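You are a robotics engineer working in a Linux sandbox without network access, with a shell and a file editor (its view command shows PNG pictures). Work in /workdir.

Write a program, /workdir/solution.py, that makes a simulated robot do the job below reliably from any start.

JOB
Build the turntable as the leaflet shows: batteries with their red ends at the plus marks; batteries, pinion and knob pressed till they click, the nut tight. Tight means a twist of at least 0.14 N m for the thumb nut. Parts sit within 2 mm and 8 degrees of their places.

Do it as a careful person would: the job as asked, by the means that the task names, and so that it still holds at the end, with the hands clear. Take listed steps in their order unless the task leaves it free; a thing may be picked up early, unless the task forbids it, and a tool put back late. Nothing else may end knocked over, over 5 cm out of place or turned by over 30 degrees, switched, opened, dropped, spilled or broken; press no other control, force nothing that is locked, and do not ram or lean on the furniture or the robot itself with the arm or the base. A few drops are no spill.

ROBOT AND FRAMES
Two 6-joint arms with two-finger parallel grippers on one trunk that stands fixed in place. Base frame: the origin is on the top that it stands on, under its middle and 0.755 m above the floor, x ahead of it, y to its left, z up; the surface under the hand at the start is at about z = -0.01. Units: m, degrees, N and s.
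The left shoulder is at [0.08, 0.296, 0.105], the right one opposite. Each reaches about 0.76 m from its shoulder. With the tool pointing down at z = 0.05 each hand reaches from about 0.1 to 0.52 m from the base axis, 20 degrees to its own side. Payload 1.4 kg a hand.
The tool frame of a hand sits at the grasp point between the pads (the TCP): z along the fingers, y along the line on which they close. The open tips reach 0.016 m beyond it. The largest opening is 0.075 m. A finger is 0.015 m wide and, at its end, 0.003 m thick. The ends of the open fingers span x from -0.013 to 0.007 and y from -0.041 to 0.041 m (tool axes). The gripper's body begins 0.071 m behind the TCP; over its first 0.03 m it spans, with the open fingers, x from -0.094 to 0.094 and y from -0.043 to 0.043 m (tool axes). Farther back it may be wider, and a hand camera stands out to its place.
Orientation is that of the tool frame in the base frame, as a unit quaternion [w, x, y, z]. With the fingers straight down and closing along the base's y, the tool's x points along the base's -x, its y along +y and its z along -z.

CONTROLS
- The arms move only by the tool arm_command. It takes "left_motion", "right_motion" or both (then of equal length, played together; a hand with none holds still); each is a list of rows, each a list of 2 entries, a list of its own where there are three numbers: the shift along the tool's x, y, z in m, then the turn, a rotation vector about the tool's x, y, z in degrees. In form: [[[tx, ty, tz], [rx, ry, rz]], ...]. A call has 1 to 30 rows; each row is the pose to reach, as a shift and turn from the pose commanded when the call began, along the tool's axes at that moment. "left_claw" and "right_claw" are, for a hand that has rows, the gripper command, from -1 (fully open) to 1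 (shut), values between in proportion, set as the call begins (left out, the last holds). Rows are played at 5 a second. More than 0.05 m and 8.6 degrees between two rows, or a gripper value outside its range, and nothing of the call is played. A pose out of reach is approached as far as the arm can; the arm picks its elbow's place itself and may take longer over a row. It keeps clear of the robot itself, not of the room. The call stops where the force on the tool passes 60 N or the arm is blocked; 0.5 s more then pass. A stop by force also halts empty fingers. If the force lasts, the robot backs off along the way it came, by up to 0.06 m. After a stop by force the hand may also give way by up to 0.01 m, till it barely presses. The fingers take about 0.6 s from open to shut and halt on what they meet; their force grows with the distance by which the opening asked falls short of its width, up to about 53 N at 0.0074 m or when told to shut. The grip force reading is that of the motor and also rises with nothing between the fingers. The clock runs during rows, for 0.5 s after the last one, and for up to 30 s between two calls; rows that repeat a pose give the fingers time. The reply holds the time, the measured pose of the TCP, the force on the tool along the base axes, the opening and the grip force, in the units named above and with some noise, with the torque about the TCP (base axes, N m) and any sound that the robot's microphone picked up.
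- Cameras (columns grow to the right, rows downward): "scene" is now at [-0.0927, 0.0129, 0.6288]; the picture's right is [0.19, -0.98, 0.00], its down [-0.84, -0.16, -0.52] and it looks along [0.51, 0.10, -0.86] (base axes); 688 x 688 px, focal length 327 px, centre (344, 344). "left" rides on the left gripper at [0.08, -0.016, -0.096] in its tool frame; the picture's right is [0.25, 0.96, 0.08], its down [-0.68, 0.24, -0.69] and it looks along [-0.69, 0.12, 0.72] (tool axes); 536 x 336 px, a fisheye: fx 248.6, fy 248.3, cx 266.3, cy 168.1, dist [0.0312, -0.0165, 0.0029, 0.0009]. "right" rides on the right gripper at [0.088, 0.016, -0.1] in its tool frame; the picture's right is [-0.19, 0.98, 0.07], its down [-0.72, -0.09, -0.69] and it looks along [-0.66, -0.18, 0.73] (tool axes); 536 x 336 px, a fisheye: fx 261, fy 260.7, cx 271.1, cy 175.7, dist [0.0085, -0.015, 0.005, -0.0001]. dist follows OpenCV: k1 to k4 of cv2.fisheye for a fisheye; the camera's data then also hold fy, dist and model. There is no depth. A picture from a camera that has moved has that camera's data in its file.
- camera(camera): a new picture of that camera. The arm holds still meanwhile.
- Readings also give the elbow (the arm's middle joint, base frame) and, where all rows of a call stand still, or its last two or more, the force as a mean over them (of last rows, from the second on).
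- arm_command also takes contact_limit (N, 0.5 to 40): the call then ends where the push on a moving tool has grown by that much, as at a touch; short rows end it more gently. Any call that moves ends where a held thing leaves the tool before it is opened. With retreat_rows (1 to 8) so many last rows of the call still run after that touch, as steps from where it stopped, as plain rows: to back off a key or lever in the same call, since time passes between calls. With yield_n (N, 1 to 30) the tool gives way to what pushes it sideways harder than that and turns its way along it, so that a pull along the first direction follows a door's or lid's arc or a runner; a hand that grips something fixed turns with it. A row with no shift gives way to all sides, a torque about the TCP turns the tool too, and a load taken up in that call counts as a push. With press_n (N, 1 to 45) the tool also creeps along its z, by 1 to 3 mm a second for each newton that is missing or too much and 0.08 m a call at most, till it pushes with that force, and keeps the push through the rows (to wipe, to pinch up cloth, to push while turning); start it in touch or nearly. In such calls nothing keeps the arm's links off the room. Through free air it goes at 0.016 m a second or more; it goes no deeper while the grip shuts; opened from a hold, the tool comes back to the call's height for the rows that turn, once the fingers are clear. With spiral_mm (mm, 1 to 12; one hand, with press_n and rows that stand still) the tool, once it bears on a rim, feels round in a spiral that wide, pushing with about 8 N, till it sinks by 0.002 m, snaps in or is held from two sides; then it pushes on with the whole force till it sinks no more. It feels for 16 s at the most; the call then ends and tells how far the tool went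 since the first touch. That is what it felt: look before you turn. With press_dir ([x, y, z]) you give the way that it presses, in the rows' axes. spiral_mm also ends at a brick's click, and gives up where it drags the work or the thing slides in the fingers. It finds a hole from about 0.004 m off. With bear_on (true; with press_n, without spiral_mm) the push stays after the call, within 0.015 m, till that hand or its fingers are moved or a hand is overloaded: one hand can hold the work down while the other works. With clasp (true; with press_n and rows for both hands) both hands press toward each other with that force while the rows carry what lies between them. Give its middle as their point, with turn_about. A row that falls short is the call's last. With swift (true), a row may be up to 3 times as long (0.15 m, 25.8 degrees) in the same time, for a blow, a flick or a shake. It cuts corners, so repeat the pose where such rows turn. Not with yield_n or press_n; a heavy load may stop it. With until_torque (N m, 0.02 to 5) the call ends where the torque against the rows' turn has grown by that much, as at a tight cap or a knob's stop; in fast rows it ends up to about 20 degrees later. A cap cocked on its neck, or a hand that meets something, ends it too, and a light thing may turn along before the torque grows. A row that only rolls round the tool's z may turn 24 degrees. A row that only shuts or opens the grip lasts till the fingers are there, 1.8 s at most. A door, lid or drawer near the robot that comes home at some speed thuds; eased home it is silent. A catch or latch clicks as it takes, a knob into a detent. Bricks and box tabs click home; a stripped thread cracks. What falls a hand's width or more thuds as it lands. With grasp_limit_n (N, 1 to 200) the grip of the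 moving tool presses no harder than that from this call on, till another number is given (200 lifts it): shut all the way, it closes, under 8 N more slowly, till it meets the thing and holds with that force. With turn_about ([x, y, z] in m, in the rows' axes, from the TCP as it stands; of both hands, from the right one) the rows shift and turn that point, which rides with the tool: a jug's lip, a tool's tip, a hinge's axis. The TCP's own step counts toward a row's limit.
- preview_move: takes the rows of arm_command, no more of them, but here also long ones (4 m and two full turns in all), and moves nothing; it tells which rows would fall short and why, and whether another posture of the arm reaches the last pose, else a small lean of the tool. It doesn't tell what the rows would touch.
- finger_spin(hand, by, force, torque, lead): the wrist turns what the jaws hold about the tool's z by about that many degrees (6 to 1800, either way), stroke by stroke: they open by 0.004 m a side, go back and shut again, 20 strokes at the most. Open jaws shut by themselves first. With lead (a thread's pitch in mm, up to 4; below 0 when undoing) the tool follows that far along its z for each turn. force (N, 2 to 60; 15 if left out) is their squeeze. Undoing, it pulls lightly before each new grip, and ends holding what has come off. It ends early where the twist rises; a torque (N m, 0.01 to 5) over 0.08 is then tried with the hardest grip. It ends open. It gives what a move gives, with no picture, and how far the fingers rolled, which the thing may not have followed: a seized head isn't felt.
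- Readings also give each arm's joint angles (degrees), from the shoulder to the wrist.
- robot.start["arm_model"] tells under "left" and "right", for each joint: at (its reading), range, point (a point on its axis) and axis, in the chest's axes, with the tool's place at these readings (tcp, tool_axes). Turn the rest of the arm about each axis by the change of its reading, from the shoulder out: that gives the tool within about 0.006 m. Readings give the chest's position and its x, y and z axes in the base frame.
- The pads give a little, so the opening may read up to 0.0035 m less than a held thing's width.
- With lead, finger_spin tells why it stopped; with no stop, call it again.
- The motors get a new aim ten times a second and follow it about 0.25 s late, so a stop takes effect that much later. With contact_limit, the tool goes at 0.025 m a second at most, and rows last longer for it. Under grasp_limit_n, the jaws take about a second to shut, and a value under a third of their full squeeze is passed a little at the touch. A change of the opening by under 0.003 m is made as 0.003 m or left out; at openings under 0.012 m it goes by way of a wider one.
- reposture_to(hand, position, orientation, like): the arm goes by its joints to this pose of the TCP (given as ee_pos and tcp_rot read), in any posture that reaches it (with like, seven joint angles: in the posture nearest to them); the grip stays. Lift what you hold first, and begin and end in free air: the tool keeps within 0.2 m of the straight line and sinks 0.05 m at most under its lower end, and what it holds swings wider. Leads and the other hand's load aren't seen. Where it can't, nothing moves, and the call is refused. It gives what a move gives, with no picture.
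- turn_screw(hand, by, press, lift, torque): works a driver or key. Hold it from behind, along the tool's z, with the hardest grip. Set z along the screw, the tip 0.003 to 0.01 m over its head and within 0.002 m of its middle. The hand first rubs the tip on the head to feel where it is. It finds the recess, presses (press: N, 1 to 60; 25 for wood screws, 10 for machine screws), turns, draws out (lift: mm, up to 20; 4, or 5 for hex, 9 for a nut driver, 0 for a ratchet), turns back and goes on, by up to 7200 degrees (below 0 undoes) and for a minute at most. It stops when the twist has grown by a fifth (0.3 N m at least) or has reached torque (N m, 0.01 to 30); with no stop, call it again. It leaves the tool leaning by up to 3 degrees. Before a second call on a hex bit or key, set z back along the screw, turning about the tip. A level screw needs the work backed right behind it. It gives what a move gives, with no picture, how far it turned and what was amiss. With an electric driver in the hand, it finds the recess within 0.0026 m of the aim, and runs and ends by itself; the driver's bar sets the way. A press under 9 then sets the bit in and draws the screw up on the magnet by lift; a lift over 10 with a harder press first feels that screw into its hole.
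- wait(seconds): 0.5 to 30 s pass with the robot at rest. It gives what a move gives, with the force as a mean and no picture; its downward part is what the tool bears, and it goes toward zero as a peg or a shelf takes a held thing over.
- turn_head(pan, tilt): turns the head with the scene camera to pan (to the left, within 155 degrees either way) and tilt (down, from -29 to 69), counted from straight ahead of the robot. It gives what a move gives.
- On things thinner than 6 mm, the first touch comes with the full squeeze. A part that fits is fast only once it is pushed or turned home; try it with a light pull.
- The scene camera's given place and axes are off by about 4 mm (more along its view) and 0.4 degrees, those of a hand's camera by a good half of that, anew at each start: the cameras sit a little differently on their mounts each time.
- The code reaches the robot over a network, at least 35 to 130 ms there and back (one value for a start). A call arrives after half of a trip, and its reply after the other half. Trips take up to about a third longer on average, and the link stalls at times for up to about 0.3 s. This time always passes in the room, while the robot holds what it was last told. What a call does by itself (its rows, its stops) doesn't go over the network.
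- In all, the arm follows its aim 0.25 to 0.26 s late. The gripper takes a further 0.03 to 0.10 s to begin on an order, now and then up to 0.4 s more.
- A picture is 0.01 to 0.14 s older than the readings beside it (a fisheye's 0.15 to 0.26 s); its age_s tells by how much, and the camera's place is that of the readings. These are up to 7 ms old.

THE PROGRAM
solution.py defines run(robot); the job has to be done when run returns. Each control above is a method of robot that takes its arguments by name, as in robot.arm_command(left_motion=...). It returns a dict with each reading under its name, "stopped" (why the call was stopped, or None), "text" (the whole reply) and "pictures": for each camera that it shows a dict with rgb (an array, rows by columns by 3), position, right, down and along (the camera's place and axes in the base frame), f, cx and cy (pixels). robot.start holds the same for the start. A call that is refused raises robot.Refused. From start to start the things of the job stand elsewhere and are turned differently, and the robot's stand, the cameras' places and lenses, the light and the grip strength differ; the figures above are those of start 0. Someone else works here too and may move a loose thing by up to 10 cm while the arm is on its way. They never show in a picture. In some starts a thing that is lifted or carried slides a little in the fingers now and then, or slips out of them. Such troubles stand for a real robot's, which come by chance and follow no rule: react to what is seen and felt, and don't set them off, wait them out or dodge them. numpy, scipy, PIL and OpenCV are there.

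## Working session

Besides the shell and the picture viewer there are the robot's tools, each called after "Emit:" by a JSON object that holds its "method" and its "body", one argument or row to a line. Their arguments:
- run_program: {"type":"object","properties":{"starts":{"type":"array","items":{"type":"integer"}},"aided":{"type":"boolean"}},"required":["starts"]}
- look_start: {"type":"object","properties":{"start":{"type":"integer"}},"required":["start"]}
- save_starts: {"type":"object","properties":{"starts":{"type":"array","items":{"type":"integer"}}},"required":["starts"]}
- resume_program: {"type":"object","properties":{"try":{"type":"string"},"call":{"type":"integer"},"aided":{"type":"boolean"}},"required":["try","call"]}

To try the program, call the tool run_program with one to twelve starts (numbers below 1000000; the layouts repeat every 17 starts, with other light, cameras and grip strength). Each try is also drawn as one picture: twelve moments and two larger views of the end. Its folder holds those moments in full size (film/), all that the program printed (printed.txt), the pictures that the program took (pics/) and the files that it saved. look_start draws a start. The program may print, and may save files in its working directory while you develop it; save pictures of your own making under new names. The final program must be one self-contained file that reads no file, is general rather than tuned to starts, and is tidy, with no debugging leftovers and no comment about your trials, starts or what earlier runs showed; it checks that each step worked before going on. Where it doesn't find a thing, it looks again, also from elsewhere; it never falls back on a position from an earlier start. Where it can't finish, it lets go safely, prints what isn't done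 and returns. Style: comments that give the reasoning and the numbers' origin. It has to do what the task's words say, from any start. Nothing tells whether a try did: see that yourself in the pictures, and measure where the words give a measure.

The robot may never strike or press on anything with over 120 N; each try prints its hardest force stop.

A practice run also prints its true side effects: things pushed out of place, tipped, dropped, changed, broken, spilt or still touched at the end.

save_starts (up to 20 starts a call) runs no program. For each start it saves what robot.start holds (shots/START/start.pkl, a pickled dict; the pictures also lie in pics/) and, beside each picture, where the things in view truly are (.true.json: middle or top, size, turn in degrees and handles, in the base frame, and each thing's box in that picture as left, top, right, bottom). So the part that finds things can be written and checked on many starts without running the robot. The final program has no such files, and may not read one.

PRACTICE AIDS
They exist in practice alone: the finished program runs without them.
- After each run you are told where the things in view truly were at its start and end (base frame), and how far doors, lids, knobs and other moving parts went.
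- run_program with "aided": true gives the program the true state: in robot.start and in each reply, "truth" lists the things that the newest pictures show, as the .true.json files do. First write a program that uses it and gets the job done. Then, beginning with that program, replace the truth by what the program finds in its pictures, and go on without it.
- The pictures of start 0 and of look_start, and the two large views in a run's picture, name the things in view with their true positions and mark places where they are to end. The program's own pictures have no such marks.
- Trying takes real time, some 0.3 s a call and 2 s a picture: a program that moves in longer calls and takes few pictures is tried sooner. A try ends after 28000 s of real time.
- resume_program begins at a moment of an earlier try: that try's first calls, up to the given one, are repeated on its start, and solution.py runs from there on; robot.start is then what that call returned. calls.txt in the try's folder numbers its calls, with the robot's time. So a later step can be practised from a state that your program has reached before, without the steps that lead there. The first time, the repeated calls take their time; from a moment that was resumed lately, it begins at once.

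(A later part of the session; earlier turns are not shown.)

```bash
cd /workdir; cat src/70_calibrate.py src/75_survey.py src/80_plan.py
```

```text
# ----------------------------------------------------------------------------
# Calibration: the fingers show how a camera sits on its hand, and a big part,
# seen from many sides, how the hand's true pose differs from its readings.
# ----------------------------------------------------------------------------

def calibrate_mount(arm):
    picture = arm.look()
    solids, tool = picture.hand
    # The camera's given place is good to 2.3 mm. Its turn can't be told from a shift here.
    fit = Fit(picture, solids, tool, spread(2.3, 2.3, 0.1, 0.1), start=slid(picture, solids, tool, (), 15))
    log('mount', arm.side, difference(tool, fit.pose), fit.support)
    arm.mount = inverse(fit.pose) @ picture.pose


def viewpoint(arm, point, height, yaw, pitch=0.0, roll=0.0, sight=27.0):
    """The tool pose, this high above a point, from which the camera sees it clear of the fingers.

    yaw counts from the direction in which the arm reaches out; pitch leans the fingers
    away from the camera; sight is the angle between the line of sight and the fingers.
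    """
    tool = turn(z=heading(point - arm.links.base) + yaw) @ turn(y=-pitch) @ turn(x=roll) @ DOWN
    eye = apply(tool, arm.mount[:3, 3] * [1, 0, 1])
    ray = apply(tool @ turn(y=-sight), UP)
    return placed(tool, point - eye + ray * (height + eye[2]) / ray[2])


def solve_links(arms, sightings):
    """Fits the arms' errors, and the poses of the parts that they saw lying level.

    A sighting holds the arm, its reading, the part, its pose in the tool frame and a weight matrix.
    """
    parts = list(dict.fromkeys(part for _, _, part, _, _ in sightings))
    split = 2 * len(Linkage.USUAL)

    def unpack(values):
        errors, moves = values[:split].reshape(2, -1), values[split:].reshape(-1, 4)
        return (dict(zip(arms, errors)),
                {part: nudged(part.pose, np.r_[move[:3], 0, 0, move[3]]) for part, move in zip(parts, moves)})

    def misfit(values):
        errors, poses = unpack(values)
        return np.concatenate([*(weight @ difference(poses[part], arm.links.true_pose(reading, errors[arm]) @ seen)
                                 for arm, reading, part, seen, weight in sightings),
                               *(arm.links.oddity(errors[arm]) for arm in arms), values[split:] / 40])

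    start = np.concatenate([*(arm.links.errors for arm in arms), np.zeros(4 * len(parts))])
    result = least_squares(misfit, start, loss="soft_l1", f_scale=2, max_nfev=6)
    errors, poses = unpack(result.x)
    log('links', result.x, result.fun[:6 * len(sightings)].reshape(-1, 6).std(0))
    for arm in arms:
        arm.links.errors = errors[arm]
    for part in parts:
        part.pose = poses[part]


def varied_views(arm, point, count):
    """Roomy tool poses that look at a point, with joint angles as different as can be."""
    space = Space(arm)
    views = [viewpoint(arm, point, *view) for view in itertools.product(
        (0.09, 0.13), range(-100, 101, 25), (-15, 0, 20, 35), (-20, 0, 20), (22, 34))]
    views = [view for view in views if space.cost(view, OPEN, enough=0.035) < 1]
    # The arm's big joints count double, as they move the hand farther.
    joints = np.array([arm.links.joints(view) for view in views]).reshape(-1, 6) * [2, 2, 2, 1, 1, 0.5]
    chosen = [length(joints - joints.mean(0)).argmin()] if views else []
    while len(chosen) < min(count, len(views)):
        chosen.append(length(joints[:, None] - joints[chosen]).min(1).argmax())
    return [views[i] for i in chosen[:1] + sorted(chosen[1:], key=lambda i: joints[i, 5])]


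def calibrate_links(room, arms, platter):
    """Each arm looks at the big part that is nearer to it; the housing also ties the two together."""
    near, far = sorted(arms, key=lambda arm: length(arm.links.base - room.housing.middle))
    sightings = []
    for arm, part, count in ((near, room.housing, 10), (far, platter, 8), (far, room.housing, 4)):
        for view in varied_views(arm, apply(part.pose, 0.02 * UP), count):
            with contextlib.suppress(NoWay):
                arm.travel(view)
            fit = sight(room, part, arm.look(), spread(30, 30, 6, 10), slide=40)
            if fit.support > 0.6 and fit.count > 60:
                # Backlash adds about 1 mm and 0.2 degrees to the doubt of the fit itself.
                weight = np.linalg.inv(np.linalg.cholesky(fit.doubt + spread(1, 1, 0.2, 0.2)))
                sightings.append((arm, arm.reading, part, inverse(arm.pose) @ fit.pose, weight))
                solve_links(arms, sightings)


# ----------------------------------------------------------------------------
# Getting to know the table.
# ----------------------------------------------------------------------------

def look_round(arms, offset):
    """Pictures from the lookouts, as (arm, data). The right arm only turns its hand toward its wall."""
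    lookouts = {"left": [(swivel, 0) for swivel in (-70, -50, -25, 0, 25, 50, 75, 100)],
                "right": [(70, 0), (50, 0), (25, 0), (10, -90), (10, -45), (0, 0)]}
    shots = []
    for arm in arms:
        for swivel, yaw in lookouts[arm.side]:
            view = arm.lookout(swivel, yaw + offset)
            arm.follow(arm.links.sweep(arm.pose, view) + [view])
            arm.look()
            shots.append((arm, arm.data))
    return shots


def developed(shots, only=None):
    return [arm.develop(data, OPEN) for arm, data in shots if only in (arm, None)]


def get_bearings(room, arms):
    """Finds the board, the housing and the platter, and calibrates the arms on them. Returns the pictures."""
    for arm in arms:
        arm.follow(arm.links.sweep(arm.pose, arm.lookout(arm.links.joints(arm.pose)[0])), width=OPEN)
        calibrate_mount(arm)
    shots = []
    for offset in (0, 20, -20):
        shots += look_round(arms, offset)
        find_board(room, developed(shots))
        for arm in arms:
            balance_colours(arm, developed(shots, arm))
        room.housing = find_big(room, HOUSING, developed(shots))
        platter = find_big(room, PLATTER, developed(shots))
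        if room.housing and platter:
            break
    else:
        raise Trouble("the housing or the platter isn't to be seen")
    room.parts += [room.housing, platter]
    calibrate_links(room, arms, platter)
    room.board.pose[2, 3] = room.housing.pose[2, 3]
    find_board(room, developed(shots))
    return developed(shots)


def photograph(arms, point, height, side=UP):
    """A list with a picture of a point, taken from about this side; empty if no arm gets there."""
    for arm in sorted(arms, key=lambda arm: length(arm.links.base - point)):
        options, space = [], Space(arm)
        for yaw, pitch, roll, angle in itertools.product(range(-120, 121, 20), (-20, 0, 20, 35), (-25, 0, 25), (22, 32)):
            view = viewpoint(arm, point, height, yaw, pitch, roll, angle)
            off_side = angle_between((view @ arm.mount)[:3, 3] - point, side)
            options.append((length(np.array([off_side / 25, pitch / 25, roll / 25, yaw / 150])) ** 2, view))
        _, view = cheapest(options, lambda view: 2 * space.cost(view, OPEN, enough=0.025), 2 * CRAMPED)
        if view is not None:
            with contextlib.suppress(NoWay):
                arm.travel(view, OPEN)
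                return [arm.look()]
    log('no view', point)
    return []


def survey(room, arms, stagger=0.0):
    """Pictures all over the open table, in a winding order. Each covers about 0.15 m each way."""
    spots = np.array([(x, y + stagger, 0) for row, y in enumerate(np.linspace(-0.5, 0.5, 8))
                      for x in np.linspace(-0.27, 0.1, 4)[::(-1) ** row] - stagger / 2])
    spots = apply(room.board.pose, spots)
    return [picture for spot in spots[room.is_open(spots)] for picture in photograph(arms, spot, 0.125)]


def close_ups(arms, point, sides):
    return [picture for side in sides for picture in photograph(arms, point, 0.075, side)]


def hollowness(kind, pose, pictures):
    """How much darker than its rim the middle of a part's underside is, in the picture that faces it best."""
    picture = min(pictures, key=lambda view: unit(view.eye - pose[:3, 3]) @ pose[:3, 2])
    middle, rim = (np.median(picture.colours_at(apply(pose, radius * circle(12))))
                   for radius in (1.5 * MM, 0.65 * kind.radius))
    return 1 - middle / rim


def tell_ends(room, arms, part):
    """The knob has the same outline either way round; when it lies, only its hole tells its ends apart."""
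    axis = part.pose[:3, 2]
    pictures = close_ups(arms, part.middle, (UP + 1.2 * axis, UP - 1.2 * axis))
    marks = []
    for picture, spin in zip(pictures, (180, 0)):
        pose = sight(room, part, picture, part.spread(4, 2, 4, 6), slide=10).pose
        marks.append((hollowness(part.kind, pose @ about(part.kind.middle, turn(x=spin)), [picture]), spin))
    log('ends', marks)
    part.pose = part.pose @ about(part.kind.middle, turn(x=max(marks, default=(0, 0))[1]))


def find(room, arms, kind, pictures):
    """Adds one more part of a kind to the room. A doubtful guess gets close pictures, and if
    three guesses lead to nothing, the table is photographed anew. The list of pictures grows."""
    for attempt in range(12):
        mark, part = search(room, kind, pictures)
        log('FIND', kind.name, attempt, round(mark, 2), part and part.middle * 1e3, part and part.pose[:3, 2])
        # The more pictures have failed to show anything better, the less a guess needs.
        if mark > SURE - 0.05 * min(attempt, 1) - 0.01 * attempt:
            straighten(room, part)
            if kind is KNOB and part.pose[2, 2] < 0.7:
                tell_ends(room, arms, part)
            room.parts.append(part)
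            return
        if part and attempt % 3 < 2:
            pictures += close_ups(arms, part.middle, UP + apply(turn(z=70 * attempt), [(0, 0.5, 0), (0, -0.5, 0)]))
        else:
            pictures += survey(room, arms, 0.07 * np.cos(attempt))
    raise Trouble(f"a {kind.name} isn't to be seen")


def find_again(room, arms, part):
    """Looks for a part that has been moved or has fallen, beginning round its last place."""
    room.parts.remove(part)
    middle = np.r_[part.middle[:2], room.level]
    pictures = [picture for spot in (middle, *(middle + 0.08 * circle(8)[::2]))
                for picture in photograph(arms, spot, 0.125)]
    if part is room.housing or part.kind is PLATTER:
        found = find_big(room, part.kind, pictures) or find_big(room, part.kind, survey(room, arms))
        if not found:
            raise Trouble(f"the {part.kind.name} isn't to be seen")
        room.parts.append(part)
        room.place(part, found.pose)
    else:
        find(room, arms, part.kind, pictures)


def find_plus_sides(room, pictures):
    """For each bay, the side in y that is redder: there are the plus mark and a red end plate."""
    sides = []
    for x in BAYS:
        redness = 0
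        patch = np.array(list(itertools.product(range(x - 5, x + 6, 2), range(26, 46, 2), [FLOOR]))) * MM
        ends = [apply(room.housing.pose, patch * [1, side, 1]) for side in (1, -1)]
        for picture in pictures:
            if picture.sees(np.vstack(ends)).all():
                change = (picture.colours_at(ends[0]) - picture.colours_at(ends[1])).mean(0)
                redness += change @ [2, -1, -1] / length(picture.eye - ends[0][0]) ** 4
        log('redness', redness)
        sides.append(1 if redness > 0 else -1)
    return sides


# ----------------------------------------------------------------------------
# Planning how a part gets to its seat: in one go, or by way of free spots on the
# table, where it is stood up, turned round or left for the other arm.
# ----------------------------------------------------------------------------

PINCH = 11 * MM  # along the tool's z, the middle of the patch with which the fingertips hold
TIPS = np.array([(x, y, 16) for x in (-5, 7) for y in (-1, 1)])  # mm, but y is only a side
SPINS = np.array([turn(z=spin) for spin in range(0, 360, 6)])
SPARE, SPARE_AT_SEAT = 14, 5  # mm by which the fingers open wider than a part


def grips(kind, fine):
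    """(lean, height): the hand leans about the line on which the fingers close, and they hold the
    part this high (mm) on its axis. Near the table a hand leans by little more than 45 degrees,
    so leans near 45 serve to stand a part up. The fine ones are for parts in cramped places."""
    upright, halfway = (0, 12, 24, 36), (43, 47, 52)
    lying = np.arange(60, 136, 7.5 if fine else 15) if kind.rolls else ()
    found = [(lean, kind.top / 2) for lean in lying]
    if kind is BATTERY:
        found += [(lean, kind.top / 2) for lean in halfway]
        found += itertools.product((*halfway, *lying) if fine else (), (8, kind.top - 8))
    else:
        for lean in upright + halfway:
            corner = 5 * np.cos(np.radians(lean)) + 7 * np.sin(np.radians(lean))
            found.append((lean, min(kind.top - 2, kind.top - kind.depth + corner)))
    return sorted({(side * lean, height) for lean, height in found for side in (-1, 1)})


def opening_for(kind, pose, tool):
    """The opening that lets the fingers, 22 mm broad near their tips, pass a part that may lie askew."""
    skew = np.arcsin(min(0.8, abs(pose[:3, 2] @ tool[:3, 1])))
    return kind.width / np.cos(skew) + 22 * np.tan(skew) + SPARE


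def grasps(room, kind, pose, grip, skews=(0,)):
    """(cost, tool pose) for the ways to hold a part at this pose with this grip."""
    lean, height = grip
    # All parts but the red gear are round where they are held.
    spins = SPINS[::len(SPINS) // 4] if kind is RED_GEAR else turn(z=heading(pose[2, :3])) @ SPINS
    pinched, options = pose @ shift(z=height * MM), []
    for skew in skews:
        tools = about(pinched[:3, 3], turn(z=skew)) @ pinched @ spins @ (DOWN @ turn(y=lean) @ shift(z=-PINCH))
        # Where the fingertips would meet the ground, they have to hold the part higher up.
        tips = (TIPS * [1, kind.width / 2 + 2.5, 1] * MM) @ tools[:, :3, :3].swapaxes(1, 2) + tools[:, None, :3, 3]
        rises = (room.ground(tips) + 0.5 * MM - tips[..., 2]).max(1, initial=0)
        tools[:, 2, 3] += rises
        tilts = np.degrees(np.arccos(-tools[:, 2, 2].clip(-1, 1)))
        costs = (tilts / 20) ** 2 + (rises / MM / 1.5) ** 2 + (tools[:, 2, 1] / 0.3) ** 2 + (skew / 15) ** 2
        usable = (tilts < 57) & (rises < 4 * MM)
        options += zip(costs[usable], tools[usable])
    return options


def best_grasp(space, options, opening, leeway):
    """The cost and the pose of the best of these grasps that has room; opening is a function of the pose."""
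    def cost(tool):
        cramp = space.cost(tool, opening(tool), ask=leeway > 1)
        return cramp + (space.links.joints(tool)[5] / 150) ** 2 if cramp < leeway * CRAMPED else np.inf

    return cheapest(options, cost)


def free_spots(room, arms, part):
    """Roomy places for a part: some that both arms reach well, and some near where it is."""
    kind, spots = part.kind, TABLE[::8, ::8].reshape(-1, 3)
    spots = spots[(spots[:, 0] > 0.13) & room.is_open(spots) & (room.wall_gaps(spots) > 0.13)]
    spots = spots + np.outer(room.ground(spots), UP)
    gaps = KDTree(room.points(without=part)[:, :2]).query(spots[:, :2])[0] - kind.reach
    uneven = (room.ground(spots[:, None] + (kind.reach + 0.012) * circle(16)) != spots[:, 2:]).mean(1)
    # The platter is too big to keep off the board's edge, but also to tilt much on it.
    flaws = 8 * short(gaps, 0.06) + np.where(gaps < 0.012, np.inf, uneven * (4 if kind is PLATTER else 1000))
    reaches = np.array([length((spots - arm.links.base)[:, :2]) for arm in arms])
    chosen = []
    for costs in (flaws + (reaches.max(0) / 0.3) ** 4,
                  flaws + ((reaches.min(0) - 0.28) / 0.08) ** 2 + 4 * length(spots - part.middle)):
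        for _ in range(4):
            if costs.min() < 30:
                chosen.append(spots[costs.argmin()])
                costs[length(spots - chosen[-1]) < 0.05] = np.inf
    return chosen


def stopovers(room, arms, part):
    """Poses in which a part may be put down on its way."""
    kind, turns = part.kind, []
    if kind is not BATTERY:
        turns += [turn(z=spin) for spin in ((0, 45) if kind is RED_GEAR else (0,))]
    if kind is BATTERY or part.pose[2, 2] < 0.7:
        turns += [turn(z=yaw) @ turn(y=90) for yaw in range(0, 360, 45)]
    poses = []
    for pose, spot in itertools.product(turns, free_spots(room, arms, part)):
        lowest = apply(pose, kind.skin)[:, 2].min()
        poses.append(placed(pose, spot - np.r_[apply(pose, kind.middle)[:2], lowest]))
    return poses


class Leg:
    """One carry: the arm takes the part with this tool pose, and lets go of it at the stop or in its seat."""

    def __init__(self, part, arm, tool, stop):
        self.part, self.arm, self.tool, self.stop = part, arm, tool, stop


def plan(room, arms, part, seat, leeway, limit):
    """The cost and the first leg of the best way for a part into its seat. The first arm builds."""
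    kind, fine = part.kind, leeway > 1
    places = [part.pose, room.housing.pose @ seat.pose, *stopovers(room, arms, part)]
    spaces = {arm: Space(arm, without=part) for arm in arms}
    holds = set(itertools.product(range(len(arms)), grips(kind, fine)))
    # Closing fingers turn a long part that lies askew between them.
    skews = (0, 20, -20, 40, -40) if fine and kind.height > 3 * kind.radius and abs(part.pose[2, 2]) < 0.7 else (0,)

    @functools.cache
    def options(place, grip):
        found = sorted(grasps(room, kind, places[place], grip, (0,) if place else skews), key=lambda entry: entry[0])
        # Awkward grasps are only worth a thought where there is no choice of the place.
        return [entry for entry in found if entry[0] < found[0][0] + (2 if place > 1 else 12 * leeway)]

    def least(place, grip):
        return min((cost for cost, _ in options(place, grip)), default=np.inf)

    @functools.cache
    def best(place, hold):
        def opening(tool):
            return kind.width + SPARE_AT_SEAT if place == 1 else opening_for(kind, places[place], tool)

        return best_grasp(spaces[arms[hold[0]]], options(place, hold[1]), opening, leeway)

    # The nodes are places, by their numbers, and holds; each step joins one with the other.
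    def steps_from(node):
        for other in range(1, len(places)) if node in holds else holds:
            (arm, grip), place = (node, other) if node in holds else (other, node)
            if place != 1 and length(places[place][:3, 3] - arms[arm].links.base) < (0.5 if place else 0.68):
                yield 2 + 0.3 * arm + least(place, grip), other
            elif place == 1 and arm == 0 and (kind is not BATTERY or grip[1] == kind.top / 2):
                # A leaning hand matters most at the seat, where it has to be exact.
                yield 6 * least(place, grip), other

    def more_cost(a, b):
        hold, place = (a, b) if a in holds else (b, a)
        return best(place, hold)[0] - least(place, hold[1])

    cost, path = shortest_path(steps_from, more_cost, limit)
    log('plan', kind.name, part.middle * 1e3, round(cost, 1), [(n[0], *np.round(n[1]).tolist()) if n in holds else (places[n][:3, 3] * 1e3).round().tolist() for n in path])
    return cost, path and Leg(part, arms[path[1][0]], best(*path[:2])[1], None if path[2] == 1 else places[path[2]])


def next_leg(room, arms, seat):
    """The first leg for the part that is easiest to bring to a seat."""
    for leeway in (1, 1.3, 3):
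        best = np.inf, None
        for part in sorted(room.loose(seat.kind), key=lambda part: length(part.middle - room.housing.middle)):
            best = min(best, plan(room, arms, part, seat, leeway, best[0] - 1), key=lambda entry: entry[0])
        if best[1]:
            return best[1]
    raise Trouble(f"no hand gets at the {seat.kind.name}")
```

```bash
cd /workdir; cat dev/lib.py dev/hook.py dev/ed.py; cat dev/off.py | head -60
```

```text
# dev access to the sources as one namespace
import glob,os,sys,pickle,time,json
os.environ.setdefault('OPENBLAS_NUM_THREADS','1')
for _f in sorted(glob.glob('/workdir/src/*.py'))+['/workdir/dev/hook.py']: exec(compile(open(_f).read(),_f,'exec'))
campose=camera_pose;readpose=read_pose
def spy(robot,n=0):
    global SPY
    SPY=Spy(robot,n);return SPY
def shots(f):
    f=open(f,'rb');out=[]
    while True:
        try: out.append(pickle.load(f))
        except Exception: return out
def save(f,rgb):
    if rgb.dtype!=np.uint8: rgb=np.clip(rgb*255,0,255).astype(np.uint8)
    cv2.imwrite(f,rgb[...,::-1] if rgb.ndim==3 else rgb)
def draw(pic,items,size=420,pad=14,box=None,text=None,both=False):
    """items: list of pixel arrays"""
    allp=np.vstack(items) if box is None else np.array(box,float)
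    if not len(allp): allp=np.array([[0,0],[536,336]])
    c=(allp.min(0)+allp.max(0))/2;h=(allp.max(0)-allp.min(0)).max()/2+pad;k=size/(2*h)
    M=np.array([[k,0,size/2-k*c[0]],[0,k,size/2-k*c[1]]])
    im=np.clip(cv2.warpAffine(pic.rgb,M,(size,size),flags=cv2.INTER_CUBIC)*255,0,255).astype(np.uint8);raw=im.copy()
    for px,col in zip(items,[(0,255,0),(255,0,255),(0,255,255),(255,255,0)]*9):
        for p in px: cv2.circle(im,tuple(((p*k+M[:,2])*16).astype(int).tolist()),12,col,-1,cv2.LINE_AA,4)
    if text: cv2.putText(im,text,(3,14),0,.45,(255,255,0),1)
    return np.hstack([raw,im]) if both else im
def tile(ims,cols):
    ims=list(ims)
    while len(ims)%cols: ims.append(np.zeros_like(ims[0]))
    return np.vstack([np.hstack(ims[k:k+cols]) for k in range(0,len(ims),cols)])
# dev harness: logging, call counting, checkpoints
import sys,pickle,time,os
np.set_printoptions(precision=2,suppress=True,linewidth=220)
_KNOWN=('t:','left_','right_','chest','left joints','right joints','head pan')
class Spy:
    def __init__(s,robot,n=0):
        s.r=robot;s.start=robot.start;s.Refused=robot.Refused;s.n=n;s.truth=robot.start.get('truth');s.log=open('log.txt','w',buffering=1);s.t=0;s.last=robot.start;s.shots=open('shots.pk','wb')
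    def __getattr__(s,name):
        f=getattr(s.r,name)
        def call(**kw):
            d=f(**kw);s.n+=1
            if name=='camera':
                s.truth=d.get('truth');p=dict(d['pictures'][kw['camera']]);p.update(cam=kw['camera'],n=s.n,truth=s.truth,read={k:v for k,v in s.last.items() if k not in('pictures','truth','text')});pickle.dump(p,s.shots);s.shots.flush()
                print(f'  #{s.n} camera {kw["camera"]}',file=s.log);return d
            if name=='preview_move': print(f'  #{s.n} preview',d['text'].replace('\n',' | ')[:300],file=s.log);return d
            s.last=d;s.t=d['t']
            side=kw.get('hand') or ('right' if 'right_motion' in kw else 'left');rows=kw.get(side+'_motion')
            o={k.replace(side+'_',''):(round(v,2) if isinstance(v,float) else np.round(v,2).tolist() if isinstance(v,list) else v) for k,v in kw.items() if 'motion' not in k}
            extra=' | '.join(l for l in d['text'].split('\n') if l and not l.startswith(_KNOWN) and not l.startswith('truth'))
            print(f'  #{s.n} t{d["t"]} {side[0]} {name if not rows else len(rows)}',np.round(np.array(rows[-1][0])*1e3,1) if rows else '',o or '','->',np.array(d[side+'_ee_pos'])*1e3,'F',d[side+'_wrist_force'],'w',round(d[side+'_gripper_width']*1e3,1),d[side+'_gripper_force'],d['stopped'] or '',extra[:400],file=s.log)
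            return d
        return call
def log(*a): print(*a,file=SPY.log)
def true_pose_of(t,kind):
    if kind is BATTERY: return shift(*t['centre'])@turn(z=t['yaw'])@turn(y=90)@shift(z=-.025)
    h={'motor':32,'pinion':12,'blue gear':14,'yellow gear':14,'red gear':17.5,'ball post':45.5,'platter':22,'speed knob':16,'thumb nut':15}[kind.name]
    return shift(*t['centre'])@turn(z=t['yaw'])@shift(z=-h/2e3)
def overlay(name,pic,bodies,others=(),centre=None,half=70,size=560):
    pts=[Outline(pic,b[0],b[1],[*others,*[c for c in bodies if c is not b]]).pixels for b in bodies]
    c=pic.pixels(np.array(centre));k=size/(2*half);M=np.array([[k,0,size/2-k*c[0]],[0,k,size/2-k*c[1]]])
    im=np.clip(cv2.warpAffine(pic.rgb,M,(size,size),flags=cv2.INTER_CUBIC)*255,0,255).astype(np.uint8)
    for px,col in zip(pts,[(0,255,0),(255,0,255),(0,255,255),(255,255,0)]*9):
        for p in px: cv2.circle(im,tuple(((p*k+M[:,2])*16).astype(int).tolist()),12,col,-1,cv2.LINE_AA,4)
    im=np.ascontiguousarray(im[::-1,::-1]);cv2.putText(im,f'{SPY.n} {name}',(3,14),0,.5,(255,255,0),1)
    cv2.imwrite(f'o{SPY.n:04d}_{name.replace(" ","_")}.jpg',im[...,::-1])
def checkpoint(tag,state):
    for a in state['arms']: a.robot=None
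    pickle.dump(state,open(f'ck{SPY.n}.pkl','wb'))
    for a in state['arms']: a.robot=SPY
    log('CHECKPOINT',tag,SPY.n)
KINDS_BY_NAME={k.name:k for k in list(globals().values()) if isinstance(k,Kind)}
def _kind(n): return KINDS_BY_NAME[n]
Kind.__reduce__=lambda s:(_kind,(s.name,)) if KINDS_BY_NAME[s.name] is s else (Kind,(s.name,s.solids,s.width,s.top,s.depth,s.square))
def sub(f,a,b):
    f=f if '/' in f else [g for g in __import__('glob').glob('/workdir/src/*.py') if f in g][0]
    s=open(f).read();assert a in s,(f,a);open(f,'w').write(s.replace(a,b))
def between(f,a,b,new):
    f=f if '/' in f else [g for g in __import__('glob').glob('/workdir/src/*.py') if f in g][0]
    s=open(f).read();i=s.index(a);j=s.index(b,i+1) if b else len(s);open(f,'w').write(s[:i]+new+s[j:])
# offline helpers
import sys;sys.path.insert(0,'/workdir/dev')
import lib
from lib import *
class _S: log=open('/tmp/off.log','w',buffering=1);n=0;truth=None
lib.SPY=_S
def load(d,ck=None):
    f=sorted(glob.glob(d+'/ck*.pkl'),key=lambda f:int(f.split('ck')[-1][:-4]))[-1] if ck is None else f'{d}/ck{ck}.pkl'
    st=pickle.load(open(f,'rb'));sh=shots(d+'/shots.pk');T={}
    for s in sh:
        for t in s['truth'] or []:
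            k=(t['name'],)+tuple(np.round(t['centre'],3))
            if not any(o[0]==k[0] and length(np.array(o[1:])-k[1:])<.005 for o in T): T[k]=t
    A={a.side:a for a in st['arms']}
    for a in st['arms']: a.rest=a.lookout(40 if a.side=='left' else 0)
    return st,A,sh,list(T.values())
def named(T,n): return [t for t in T if t['name']==n]
def true_housing(T):
    h=named(T,'turntable housing')[0];l=named(T,'turntable leaflet')[0]
    yaw=heading(np.array(l['centre'])-h['centre'])-heading([.125,.3195])
    return shift(*h['centre'][:2],h['foot_top_z'][0])@turn(z=yaw)
def true_board(T): return true_housing(T)@shift(.05,-.043)
def dirs(n): return sorted(glob.glob(f'/workdir/runs/{n}_*'),key=lambda d:int(d.split('start')[1]))
def survey_data(d):
    st,A,sh,T=load(d);room=st['room'];room.parts=[room.board,Part(FEET,np.eye(4))]+[p for p in room.parts if p.kind.name in('housing','platter')]
    return st,A,room,T,[A[s['cam']].develop(s,s['read'][s['cam']+'_gripper_width']*1e3) for s in sh[2:]]
```

```bash
cd /workdir; cat dev/exp.py dev/exp2.py
```

```text
# experiments; executed in lib's namespace
KINDS={k.name:k for k in(BATTERY,MOTOR,PINION,BLUE_GEAR,YELLOW_GEAR,RED_GEAR,POST,PLATTER,KNOB,NUT)}
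def setup(robot):
    room=Room();L=Arm(robot,'left',room);R=Arm(robot,'right',room)
    T=robot.start['truth']
    for t in T:
        if t['name'] in KINDS: room.parts.append(Part(KINDS[t['name']],true_pose_of(t,KINDS[t['name']]),None))
    calibrate_mount(L);calibrate_mount(R)
    L.follow(L.swing_through([L.pose,placed(DOWN,[.2,.42,.14]),placed(DOWN,[.27,.18,.14])]));L.look()
    h=[t for t in T+robot.truth if t['name']=='turntable housing'][0]
    room.housing=shift(*h['centre'][:2],h['foot_top_z'][0])@turn(z=h['yaw']+90);room.solids=housing_solids((-1,-1,-1));log('true housing',h)
    room.fixtures=apply(room.housing,[(.028+.15*a,y,.265*a) for a in np.linspace(0,1,25) for y in np.linspace(.11,.53,40)])
    calibrate_links(L,10,True)
    log('H',room.housing.pose[:3,3]*1e3,L.gains)
    return dict(arms=[L,R],room=room)
def grip_pose(kind,lean,along=None):
    """tool in part frame"""
    if kind is BATTERY: s=25 if along is None else along
    else: s=kind.top-kind.depth+5*np.cos(np.radians(lean))+7*abs(np.sin(np.radians(lean)))
    return shift(z=s*MM)@DOWN@turn(y=lean)@shift(z=-.011)
def best_pose(arm,part,pose,grip,width,spins=None,extra=lambda t:0):
    sp=Space(arm,part);c=[]
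    for phi in (range(0,360,6 if part.kind is BATTERY else 10) if spins is None else spins):
        t=pose@turn(z=phi)@grip
        if t[2,2]>-.7: continue
        c.append((sp.cost(t,width)+.3*(arm.links.joints(t)[5]/100)**2+(angle_between(t[:3,2],-UP)/20)**2+extra(t),phi,t))
    b=min(c,key=lambda x:x[0]);log('pose cost',round(b[0],2),b[1],'gap',round(sp.gap(b[2],width)*1e3,1),'tilt',angle_between(b[2][:3,2],-UP).round(),arm.links.joints(b[2]));return b
def see(arm,part,pic,doubt,reach=0,name='see'):
    others=[arm.hand,*arm.room.bodies(part)];g=part.pose
    if length(g[:2,3]-arm.room.housing.pose[:2,3])<.2: others.append((arm.room.solids,arm.room.housing))
    f=Fit(pic,part.kind.solids,g,doubt,others,(6,4,2.5),slid(pic,part.kind.solids,g,others,reach) if reach else g)
    log(name,part.kind.name,'world',(f.pose[:3,3]-g[:3,3])*1e3,difference(g,f.pose)[3:],round(f.support,2),f.count)
    part.pose=f.pose;part.doubt=np.linalg.inv(f.weight+np.linalg.inv(doubt))
    overlay(name,pic,[(part.kind.solids,f.pose),(arm.room.solids,arm.room.housing)],[arm.hand,*arm.room.bodies(part)],part.middle,200 if part.kind is PLATTER else 70)
    return f
def truth_of(part):
    c=[t for t in SPY.truth or [] if t['name']==part.kind.name]
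    if c:
        t=min(c,key=lambda t:length(t['centre']-part.middle));h=[t for t in SPY.truth if t['name']=='turntable housing']
        rel=apply(inverse(shift(*h[0]['centre'][:2],h[0]['foot_top_z'][0])@turn(z=h[0]['yaw']+90)),t['centre'])*1e3 if h else None
        log('TRUTH',t['name'],t['centre'],t['yaw'],t['tilt'],t['foot_top_z'],'in housing',rel,h and (h[0]['centre'],h[0]['yaw']))
def pick(arm,part,leans=(0,),extra=lambda t:0):
    k=part.kind;w=k.width+14
    _,phi,t,g=min([(*best_pose(arm,part,part.pose,grip_pose(k,a),w,(0,90,180,270) if k is RED_GEAR else None,extra),grip_pose(k,a)) for a in leans],key=lambda x:x[0])
    G=turn(z=phi)@g
    side=max([shift(z=.06)@t@shift(y=y) for y in(-.05,.05)],key=lambda p:-Space(arm).cost(p,w,.02))
    arm.travel(side);arm.open(w);see(arm,part,arm.look(),spread(4,2,.5,.5 if k is BATTERY else 2,part.pose),12)
    arm.slide(shift(z=.04)@part.pose@G);see(arm,part,arm.look(),part.doubt+spread(.5,.5,.2,2,part.pose))
    arm.settle(shift(z=.012+k.depth*MM*(k is not BATTERY)/2)@part.pose@G,1);arm.settle(part.pose@G,.8,3)
    see(arm,part,arm.look(),part.doubt+spread(.5,.5,.2,1,part.pose));truth_of(part)
    arm.play([arm.pose]*5,0)
    arm.grip=inverse(arm.pose)@part.pose;arm.grip[1,3]-=apply(arm.grip,UP*k.height/2)[1];arm.held=part
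    arm.slide(shift(z=.04)@arm.pose)
    in_hand(arm,arm.look());truth_of(part)
def in_hand(arm,pic):
    part=arm.held;part.pose=arm.pose@arm.grip;A=np.kron(np.eye(2),arm.grip[:3,:3])
    see(arm,part,pic,A.T@np.diag(np.square([1.5,.7,.5,.5,1,.5]))@A,name='held');arm.grip=inverse(arm.pose)@part.pose;log('grip',apply(arm.grip,UP*part.kind.height/2)*1e3,arm.grip[:3,2])
def above(arm,seat,rise,spins=None,extra=lambda t:0):
    part=arm.held;room=arm.room
    _,phi,t=best_pose(arm,part,room.housing.pose@seat,inverse(arm.grip),part.kind.width+5,spins,extra);seat=seat@turn(z=phi)
    goal=lambda h:room.housing.pose@shift(z=h)@seat@inverse(arm.grip)
    arm.travel(goal(rise+.022));arm.settle(goal(rise+.017),1.2,3)
    return goal,seat
def peck(arm,goal,entry,offset=(0,0),tol=.45):
    part=arm.held;room=arm.room
    def pt(): return apply(arm.grip,UP*(.025 if part.kind is BATTERY else 0))
    def tgt(h): return apply(goal(h),pt())+np.r_[offset,0]*MM
    for h in(12,9,6):
        e=arm.steer(pt(),tgt(entry+h*MM));log('    e',h,e*1e3)
    arm.play([arm.pose]);pic=arm.look();H=sight_housing(arm,pic)
    if H is not None: room.place_housing(H)
    in_hand(arm,pic)
    for i,h in enumerate((4,2.5,2,2,2,2,2,2,2,2,2,2)):
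        e=arm.steer(pt(),tgt(entry+h*MM));log('    e',h,e*1e3)
        if i and length(e[:2])<tol*MM: break
    for h in(0,-2,-4):
        e=arm.steer(pt(),tgt(entry+h*MM));log('    e',h,e*1e3)
    return pt()
def report(arm,part,seat):
    pic=arm.look();H=sight_housing(arm,pic)
    if H is not None: arm.room.place(arm.room.housing,H)
    if arm.held: in_hand(arm,pic)
    else: see(arm,part,pic,spread(1,2,2,2,part.pose))
    log('SEAT',apply(inverse(arm.room.housing.pose),part.pose[:3,3])*1e3-seat[:3,3]*1e3,difference(arm.room.housing.pose@seat,part.pose)[3:]);truth_of(part)
def at(xy,z): return shift(xy[0]*MM,xy[1]*MM,z*MM)
def let_go(arm,seat,up=.04):
    part=arm.held;arm.held=None;arm.play([arm.pose]*3,part.kind.width+5);arm.slide(arm.pose@shift(z=-up));report(arm,part,seat);part.seat=seat
def loose(room,kind): return [p for p in room.parts if p.kind is kind and p.seat is None]
def resume(robot,f):
    n=int(f.split('ck')[-1][:-4]);r=spy(robot,n);st=pickle.load(open('/workdir/runs/'+f,'rb'))
    for p in st['room'].parts: p.kind=_kind(p.kind.name)
    for a in st['arms']: a.robot=r;a.note(r.start)
    return r,st

def fit_in(L,st,part,seat,entry,forces,leans=(0,),spins=None):
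    if not L.held: pick(L,part,leans)
    goal,seat=above(L,seat,entry,spins);checkpoint('above',st)
    pt=peck(L,goal,entry);report(L,part,seat);checkpoint('pecked',st)
    for f in forces:
        rest=shift(z=goal(0)[2,3]-L.pose[2,3])@L.pose
        if f: L.press(rest,pt,-f*UP)
        else: L.slide(rest,.004)
        log(difference(goal(0),L.pose));report(L,part,seat)
        if 'heard' in L.reply['text']: break
    let_go(L,seat,.05);checkpoint('done',st)
def peckmap(L,room,xy,entry,n=45,R=1.6,centre=(0,0)):
    part=L.held;out=[]
    pic=L.look();room.place_housing(sight_housing(L,pic));in_hand(L,pic);pt=L.grip[:3,3].copy();G=L.grip.copy()
    for i in range(n):
        o=np.array(centre)+R*np.sqrt(i/n)*np.array([np.cos(i*2.4),np.sin(i*2.4)])
        tg=lambda h:apply(room.housing,np.r_[np.array(xy)+o,entry+h]*MM)
        rel=lambda:apply(inverse(room.housing.pose),apply(L.pose,pt))*1e3-np.r_[xy,entry]
        tr=[]
        for h in(7,4,2,0,-2): L.steer(pt,tg(h));tr.append(rel())
        F=L.force[2];L.play([L.pose]);pic=L.look();H=sight_housing(L,pic)
        v=apply(inverse(H),apply(L.pose,pt))*1e3-np.r_[xy,entry]
        t=[t for t in SPY.truth if t['name']==part.kind.name][0]
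        log('PECK',i,o,tr[2],tr[3],tr[4],'vis',v,F,t['centre'],t['tilt']);out.append((o,tr,v,F,t['centre']))
    pickle.dump(out,open('pecks.pkl','wb'));L.steer(pt,tg(12));in_hand(L,L.look())
def measure(arm,xy,entry):
    room=arm.room;pic=arm.look();H=sight_housing(arm,pic)
    if H is not None: room.place_housing(H)
    in_hand(arm,pic)
    return apply(inverse(room.housing.pose),arm.held.pose[:3,3])*1e3-np.r_[xy,entry],pic
def peck2(arm,xy,entry,n=30,stop=True,deep=5):
    room=arm.room;part=arm.held
    off,pic=measure(arm,xy,entry);log('start',off)
    g=np.stack(np.meshgrid(*[np.arange(-4,4.1,.25)]*2),-1);belief=1/(1+(g**2).sum(-1)/1.)**2
    side=np.cross(UP,unit((arm.pose[:3,3]-arm.links.base)*[1,1,0]))
    move=np.r_[0,0,-deep]-off;aim=np.zeros(2)
    for i in range(n):
        end=shift(*room.housing.pose[:3,:3]@move*MM)@arm.pose
        arm.play([shift(*(h*UP+s*side)*MM)@end for h,s in((10,0),(16,0),(17,4),(14,2),(11,0),(8,0),(5,0),(2.5,0),(0,0),(0,0))])
        rd=(arm.pose[:3,3]-end[:3,3])*1e3;F=arm.force[2]
        off,pic=measure(arm,xy,entry);raw=off.copy()
        t=[t for t in SPY.truth if t['name']==part.kind.name];t=min(t,key=lambda t:length(t['centre']-part.middle))
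        if off[2]<-2.5:
            log('PECK IN',i,aim,raw,rd,F,t['centre'],t['tilt'])
            if stop: return True
            move=np.zeros(3);continue
        ray=unit(part.pose[:3,3]-pic.eye);d=-off[2]/ray[2]*ray
        arm.grip=inverse(arm.pose)@shift(*d*MM)@part.pose;off=off+d@room.housing.pose[:3,:3]
        log('PECK   ',i,aim,off[:2],'raw',raw,rd,F,t['centre'],t['tilt'])
        belief*=1-.7*np.exp(-((g-off[:2])**2).sum(-1)/.5)
        last=aim;aim=g.reshape(-1,2)[cv2.GaussianBlur(belief,(0,0),2).argmax()]
        move=np.r_[aim-last+(1 if i==0 else .6)*(last-off[:2]),0]
def peck3(arm,xy,entry,n=25,deep=4.5):
    room=arm.room;part=arm.held
    off,pic=measure(arm,xy,entry);log('start',off)
    g=np.stack(np.meshgrid(*[np.arange(-4,4.1,.25)]*2),-1);belief=1/(1+(g**2).sum(-1)/1.)**2
    side=np.cross(UP,unit((arm.pose[:3,3]-arm.links.base)*[1,1,0]))
    def stroke(move):
        end=shift(*room.housing.pose[:3,:3]@move*MM)@arm.pose
        arm.play([shift(*(h*UP+s*side)*MM)@end for h,s in((10,0),(16,0),(17,4),(14,2),(11,0),(8,0),(5,0),(2.5,0),(0,0),(0,0))])
    rel=lambda:apply(inverse(room.housing.pose),part.pose[:3,3])*1e3-np.r_[xy,entry]
    stroke([0,0,4]-off);off,pic=measure(arm,xy,entry);log('PECK hover',off)
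    move=[0,0,-2]-off;aim=np.zeros(2)
    for i in range(n):
        stroke(move);lag=0;zs=[rel()[2]];land=rel()
        while lag<1.7 and zs[-1]>-deep:
            arm.play([shift(z=-.0025)@arm.pose]*2);zs.append(rel()[2]);lag+=2.5+zs[-1]-zs[-2]
        F=arm.force[2];off,pic=measure(arm,xy,entry);raw=off.copy()
        t=[t for t in SPY.truth if t['name']==part.kind.name];t=min(t,key=lambda t:length(t['centre']-part.middle))
        if off[2]<-deep+1:
            log('PECK IN',i,aim,land,raw,np.array(zs),F,t['centre'],t['tilt']);return True
        ray=unit(part.pose[:3,3]-pic.eye);d=-off[2]/ray[2]*ray
        arm.grip=inverse(arm.pose)@shift(*d*MM)@part.pose;off=off+d@room.housing.pose[:3,:3]
        log('PECK   ',i,aim,off[:2],'raw',raw,np.array(zs),F,t['centre'],t['tilt'])
        belief*=1-.7*np.exp(-((g-off[:2])**2).sum(-1)/.5)
        last=aim;aim=g.reshape(-1,2)[cv2.GaussianBlur(belief,(0,0),2).argmax()]
        move=np.r_[aim-last+(1 if i==0 else .6)*(last-off[:2]),lag]
def put(L,st,part,xy,z,entry,forces=(),spins=None,tag='',release=True):
    if not L.held: pick(L,part)
    seat=at(xy,z);above(L,seat,(entry-z)*MM,spins);checkpoint('above '+tag,st)
    if not peck3(L,xy,entry): raise Trouble(tag)
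    checkpoint('in '+tag,st);room=L.room
    rel=lambda:apply(inverse(room.housing.pose),part.pose[:3,3])*1e3-np.r_[xy,z]
    lag=0
    while lag<3:
        r=rel();L.play([shift(*room.housing.pose[:3,:3]@np.r_[-.5*r[:2],-3]*MM)@L.pose]*2);lag=max(0,lag+3+rel()[2]-r[2]);log('SINK',rel(),lag,L.force)
    L.play([shift(z=lag*MM)@L.pose]*2);report(L,part,seat)
    for f in forces:
        L.press(L.pose,L.grip[:3,3],-f*UP);h='heard' in L.reply['text'];log('PRESS',f,h);report(L,part,seat)
        if h: break
    if release: let_go(L,seat,.05)
    checkpoint('done '+tag,st)
# experiments on the new core
def convert(st):
    old=st['room'];room=Room();room.housing=Part(Kind('housing',housing_solids((-1,)*3),square=True),old.housing@shift(z=MM))
    room.parts=[room.housing]+old.parts;room.fixtures=old.fixtures;room.level=room.housing.pose[2,3]
    for p in old.parts:
        if p.seat is not None: p.seat=shift(z=-MM)@p.seat
        if p.kind is RED_GEAR: p.seat=placed(turn(z=heading((inverse(old.housing)@p.pose)[:3,0])),p.seat[:3,3])
    H=shift(.334,.18,0)@turn(z=4)
    room.walls=np.array([np.r_[n,-n@H[:3,3]-d] for n,d in((H[:3,0],.177),(-H[:3,1],.595),(H[:3,1],.595))])
    st['room']=room
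    for a in st['arms']: a.room=room
    return st
def resume(robot,f):
    n=int(f.split('ck')[-1][:-4]);r=spy(robot,n);st=pickle.load(open('/workdir/runs/'+f,'rb'))
    if not isinstance(st['room'].housing,Part): convert(st)
    for a in st['arms']: a.robot=r;a.note(r.start)
    return r,st
def see(arm,part,pic,doubt,reach=0,name='see'):
    f=sight(arm,part,pic,doubt,reach);part.pose=f.pose;part.doubt=f.doubt;h=arm.room.housing
    overlay(name,pic,[(part.kind.solids,f.pose),(h.kind.solids,h.pose)],[arm.hand,*[(p.kind.solids,p.pose) for p in arm.room.parts if p is not part and p is not h]],part.middle,240 if part.kind is PLATTER else 70)
    return f
def sight_housing(arm,pic):
    f=sight(arm,arm.room.housing,pic,spread(2,2,.4,.4));return f.pose if f.support>.55 and f.count>40 else None
def measure(arm,xy,entry):
    room=arm.room;pic=arm.look();H=sight_housing(arm,pic)
    if H is not None: room.place(room.housing,H)
    in_hand(arm,pic)
    return apply(inverse(room.housing.pose),arm.held.pose[:3,3])*1e3-np.r_[xy,entry],pic
def lower(arm,dist):
    lag=0;z0=arm.pose[2,3]
    while lag<3.5 and z0-arm.pose[2,3]<dist:
        z=arm.pose[2,3];arm.play([shift(z=-.004)@arm.pose]*2);lag=max(0,lag*.7+4+(arm.pose[2,3]-z)/MM);log('SINK',arm.pose[2,3],lag,arm.force)
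    arm.play([shift(z=lag*MM)@arm.pose]*2)
def ferry(R,part,xy,z):
    pick(R,part);_,phi,t=best_pose(R,part,shift(*xy,z),inverse(R.grip),part.kind.width+14)
    R.travel(shift(z=.05)@t);R.slide(shift(z=.016)@t);lower(R,.04);R.held=None;R.open(part.kind.width+14);R.slide(shift(z=.06)@R.pose)
    see(R,part,R.look(),spread(3,3,2,3));truth_of(part)
```

View /workdir/start0/pics/000_scene.png

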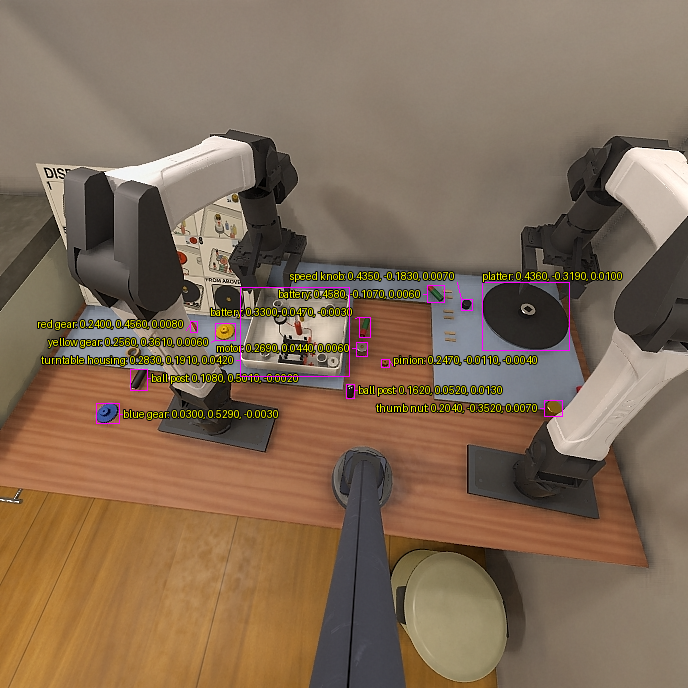

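```bash
cd /workdir; ls runs | tail -50; ls dev; cat dev/l dev/lp; grep -h "PECK\|PRESS\|SEAT" runs/02[0-6]*/log.txt | cut -c1-200 | tail -70
```

```text
005_start1
005_start13
005_start3
006_start13
006_start3
007_start15
008_start15
009_start15
010_start15
011_start15
012_start15
013_start15
014_start15
015_start15
016_start15
017_start15
018_start15
019_start15
020_start15
021_start15
022_start15
023_start15
024_start15
025_start15
026_start15
027_start15
028_start15
029_start0
029_start1
029_start11
029_start12
029_start13
029_start14
029_start3
029_start4
029_start5
029_start6
029_start7
029_start9
030_start12
030_start15
030_start18
030_start20
030_start23
030_start26
030_start34
030_start4
030_start47
030_start7
031_start12
__pycache__
ba.py
calib.pkl
cam0.py
core0.py
ed.py
exp.py
exp2.py
fitf.py
fith.py
fith2.py
fitp.py
geo.py
hook.py
housing.pkl
k0.py
kin.py
l
lay.py
li
lib.py
lp
mont.py
off.py
old_src
recal.py
sfm.py
slices.py
src_v2
src_v3
stiff.py
tf.py
tf.sh
tp.py
v1.py
v2.py
#!/bin/bash
# newest run's log from the first checkpoint on
d=$(ls -d /workdir/runs/* | tail -1); echo $d; grep -v "camera" $d/log.txt | cut -c1-${1:-260}
#!/bin/bash
/workdir/dev/l ${1:-200} | grep "PECK\|heard\|SEAT\|TRUTH\|CHECK\|PRESS\|SINK\|^pose cost" | sed 's/ (\[0.*//'
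SEAT [ 0.31 -0.06  0.6 ] [  -0.25   -0.12 -139.56]
SEAT [ 0.29 -0.03  0.47] [  -0.71    0.12 -139.52]
PECK hover [ 1.41 -3.36  5.91]
PECK    0 [0. 0.] [-2.5   0.57] raw [-1.77  0.47 -1.03] [-1.04 -1.24] 5.2 [0.315, 0.223, 0.061] 1
PECK IN 1 [0. 0.] [ 0.74  0.38 -0.67] [ 0.32 -0.35 -6.28] [-0.67 -3.46 -5.96] -0.2 [0.318, 0.222, 0.055] 0
SEAT [ 0.39 -0.35  0.39] [  0.23   1.63 -20.29]
SEAT [ 0.63  0.06 -0.68] [  0.4    1.87 -20.18]
PECK hover [ 0.33 -2.68  4.26]
PECK IN 0 [0. 0.] [ 0.91 -0.37 -1.47] [ 0.07  0.49 -4.89] [-1.47 -4.67] -0.4 [0.281, 0.221, 0.093] 0
SEAT [ 0.01  0.22 29.67] [ -0.04   0.11 -20.12]
SEAT [-0.67  0.32 29.61] [ -0.19   0.06 -20.16]
PECK hover [ 0.93 -1.93  4.46]
PECK IN 0 [0. 0.] [ 1.01 -0.92 -1.79] [ 0.64  0.17 -6.71] [-1.79 -4.48 -7.47] 2.5 [0.344, 0.287, 0.041] 1
SEAT [ 0.62 -0.01  0.28] [  -0.23   -0.59 -120.14]
SEAT [ 0.24 -0.1   0.78] [   0.51   -0.89 -120.15]
PECK hover [3.18 1.45 9.72]
PECK IN 0 [0. 0.] [ 0.4  -0.19 -3.55] [ 0.69 -0.29 -6.27] [-3.55 -5.74] 0.3 [0.35, 0.162, 0.042] 1
SEAT [ 1.05 -0.43  0.22] [  0.18  -1.18 -20.15]
SEAT [ 0.92 -0.24  0.47] [  0.25  -1.32 -20.13]
PECK hover [2.35 1.17 3.22]
PECK IN 0 [0. 0.] [ 1.91 -0.75  0.21] [ 0.85  0.1  -6.45] [ 0.21 -3.27 -6.76] -0.5 [0.219, 0.154, 0.043] 1
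SEAT [ 0.85  0.31 -0.47] [ -0.09  -0.55 -10.14]
SEAT [0.45 0.13 0.28] [  0.19  -0.78 -10.2 ]
PECK hover [1.95 1.67 6.41]
PECK IN 0 [0. 0.] [-1.5  -0.38 -0.3 ] [ 0.15  0.85 -7.8 ] [-0.3  -2.09 -4.18 -7.97] -0.2 [0.211, 0.278, 0.042] 1
SEAT [ 0.52  0.98 -1.1 ] [ -0.67  -0.58 109.87]
SEAT [ 0.18  0.64 -0.35] [ -0.58  -0.62 109.86]
PECK [-1.44  0.23 32.52]
PECK [-0.39  0.35 32.46]
PECK yaw -86.98708173662136
PECK [-0.77  0.07 -0.69]
SEAT [-0.79 -0.12  0.27] [ 0.2  -0.19 -0.11]
PECK hover [1.3  0.55 3.35]
PECK    0 [0. 0.] [-2.18  2.11] raw [-0.71  0.47 -3.01] [-1.72 -4.91] 1.4 [0.203, 0.126, 0.056] 1
PECK    1 [0. 0.] [ 5.5  -2.36] raw [2.03 1.51 7.08] [6.69 6.59] 10.5 [0.207, 0.125, 0.063] 1
PECK IN 2 [0. 0.] [ 2.06 -1.58 -5.66] [ 1.02 -0.86 -5.2 ] [-5.66] -0.1 [0.203, 0.126, 0.057] 1
SEAT [ 0.63 -0.58  1.69] [-0.49  0.68 39.69]
PRESS 5 False
SEAT [ 0.64 -0.7   1.73] [-0.55  0.75 39.6 ]
PRESS 10 False
SEAT [ 0.72 -0.7   1.48] [-0.67  0.79 39.57]
PRESS 18 False
SEAT [ 0.66 -0.45  1.8 ] [-0.76  0.58 39.69]
PRESS 28 False
SEAT [0.54 0.11 2.34] [-0.75  0.59 39.55]
PRESS 40 True
SEAT [ 0.65 -0.04  1.08] [-1.04  0.64 39.39]
SEAT [ 0.98 -0.01  0.78] [-1.03  0.94 39.33]
PECK [ 0.76 -3.07 17.87]
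PECK [ 0.69 -0.23  7.92]
PECK [-0.28  0.12  1.05]
PECK t: 782.6 | left_ee_pos: [0.2837, 0.2182, 0.1061] | left_tcp_rot: [0.007, -0.439, 0.898, -0.005] | left_wrist_force: [0.8, -1.1, -0.2] | left_mean force: [0.14, -0.13, 0.23] | left_moment: [0.0, 0
PECK [ 4.69  1.83 -3.81]
PECK [-0.45 -5.19 16.41] 0.8723404255319149
PECK [0.3  0.13 8.19] 0.8658008658008658
PECK [ 0.03  0.29 -0.38] 0.868995633187773
PECK [ 0.07  0.3  -0.37] 0.8794642857142857
PECK [ 1.35 -0.27  9.47] 0.8808510638297873
PECK [-0.86  0.66 -0.35] 0.8506787330316742
PECK [-0.88  0.69 -0.33] 0.8577981651376146
PECK [ 0.59 -0.05  7.38] 0.8793103448275862
PECK [-1.03  0.46 -0.35] 0.8525345622119815
PECK [-1.02  0.47 -0.35] 0.8577981651376146
PECK [-0.14 -0.66  7.66] 0.8888888888888888
PECK [-0.75  0.06 -0.38] 0.8341013824884793
PECK [-0.78  0.02 -0.38] 0.8418604651162791
PECK [ 1.06 -0.44  7.81] 0.8755364806866953
PECK [ 2.31  0.36 -5.18] 0.8699551569506726
PECK [-0.06 -1.18 -5.81] 0.9272727272727272
PECK [ 0.11 -1.09 -5.8 ] 0.9220183486238532
```

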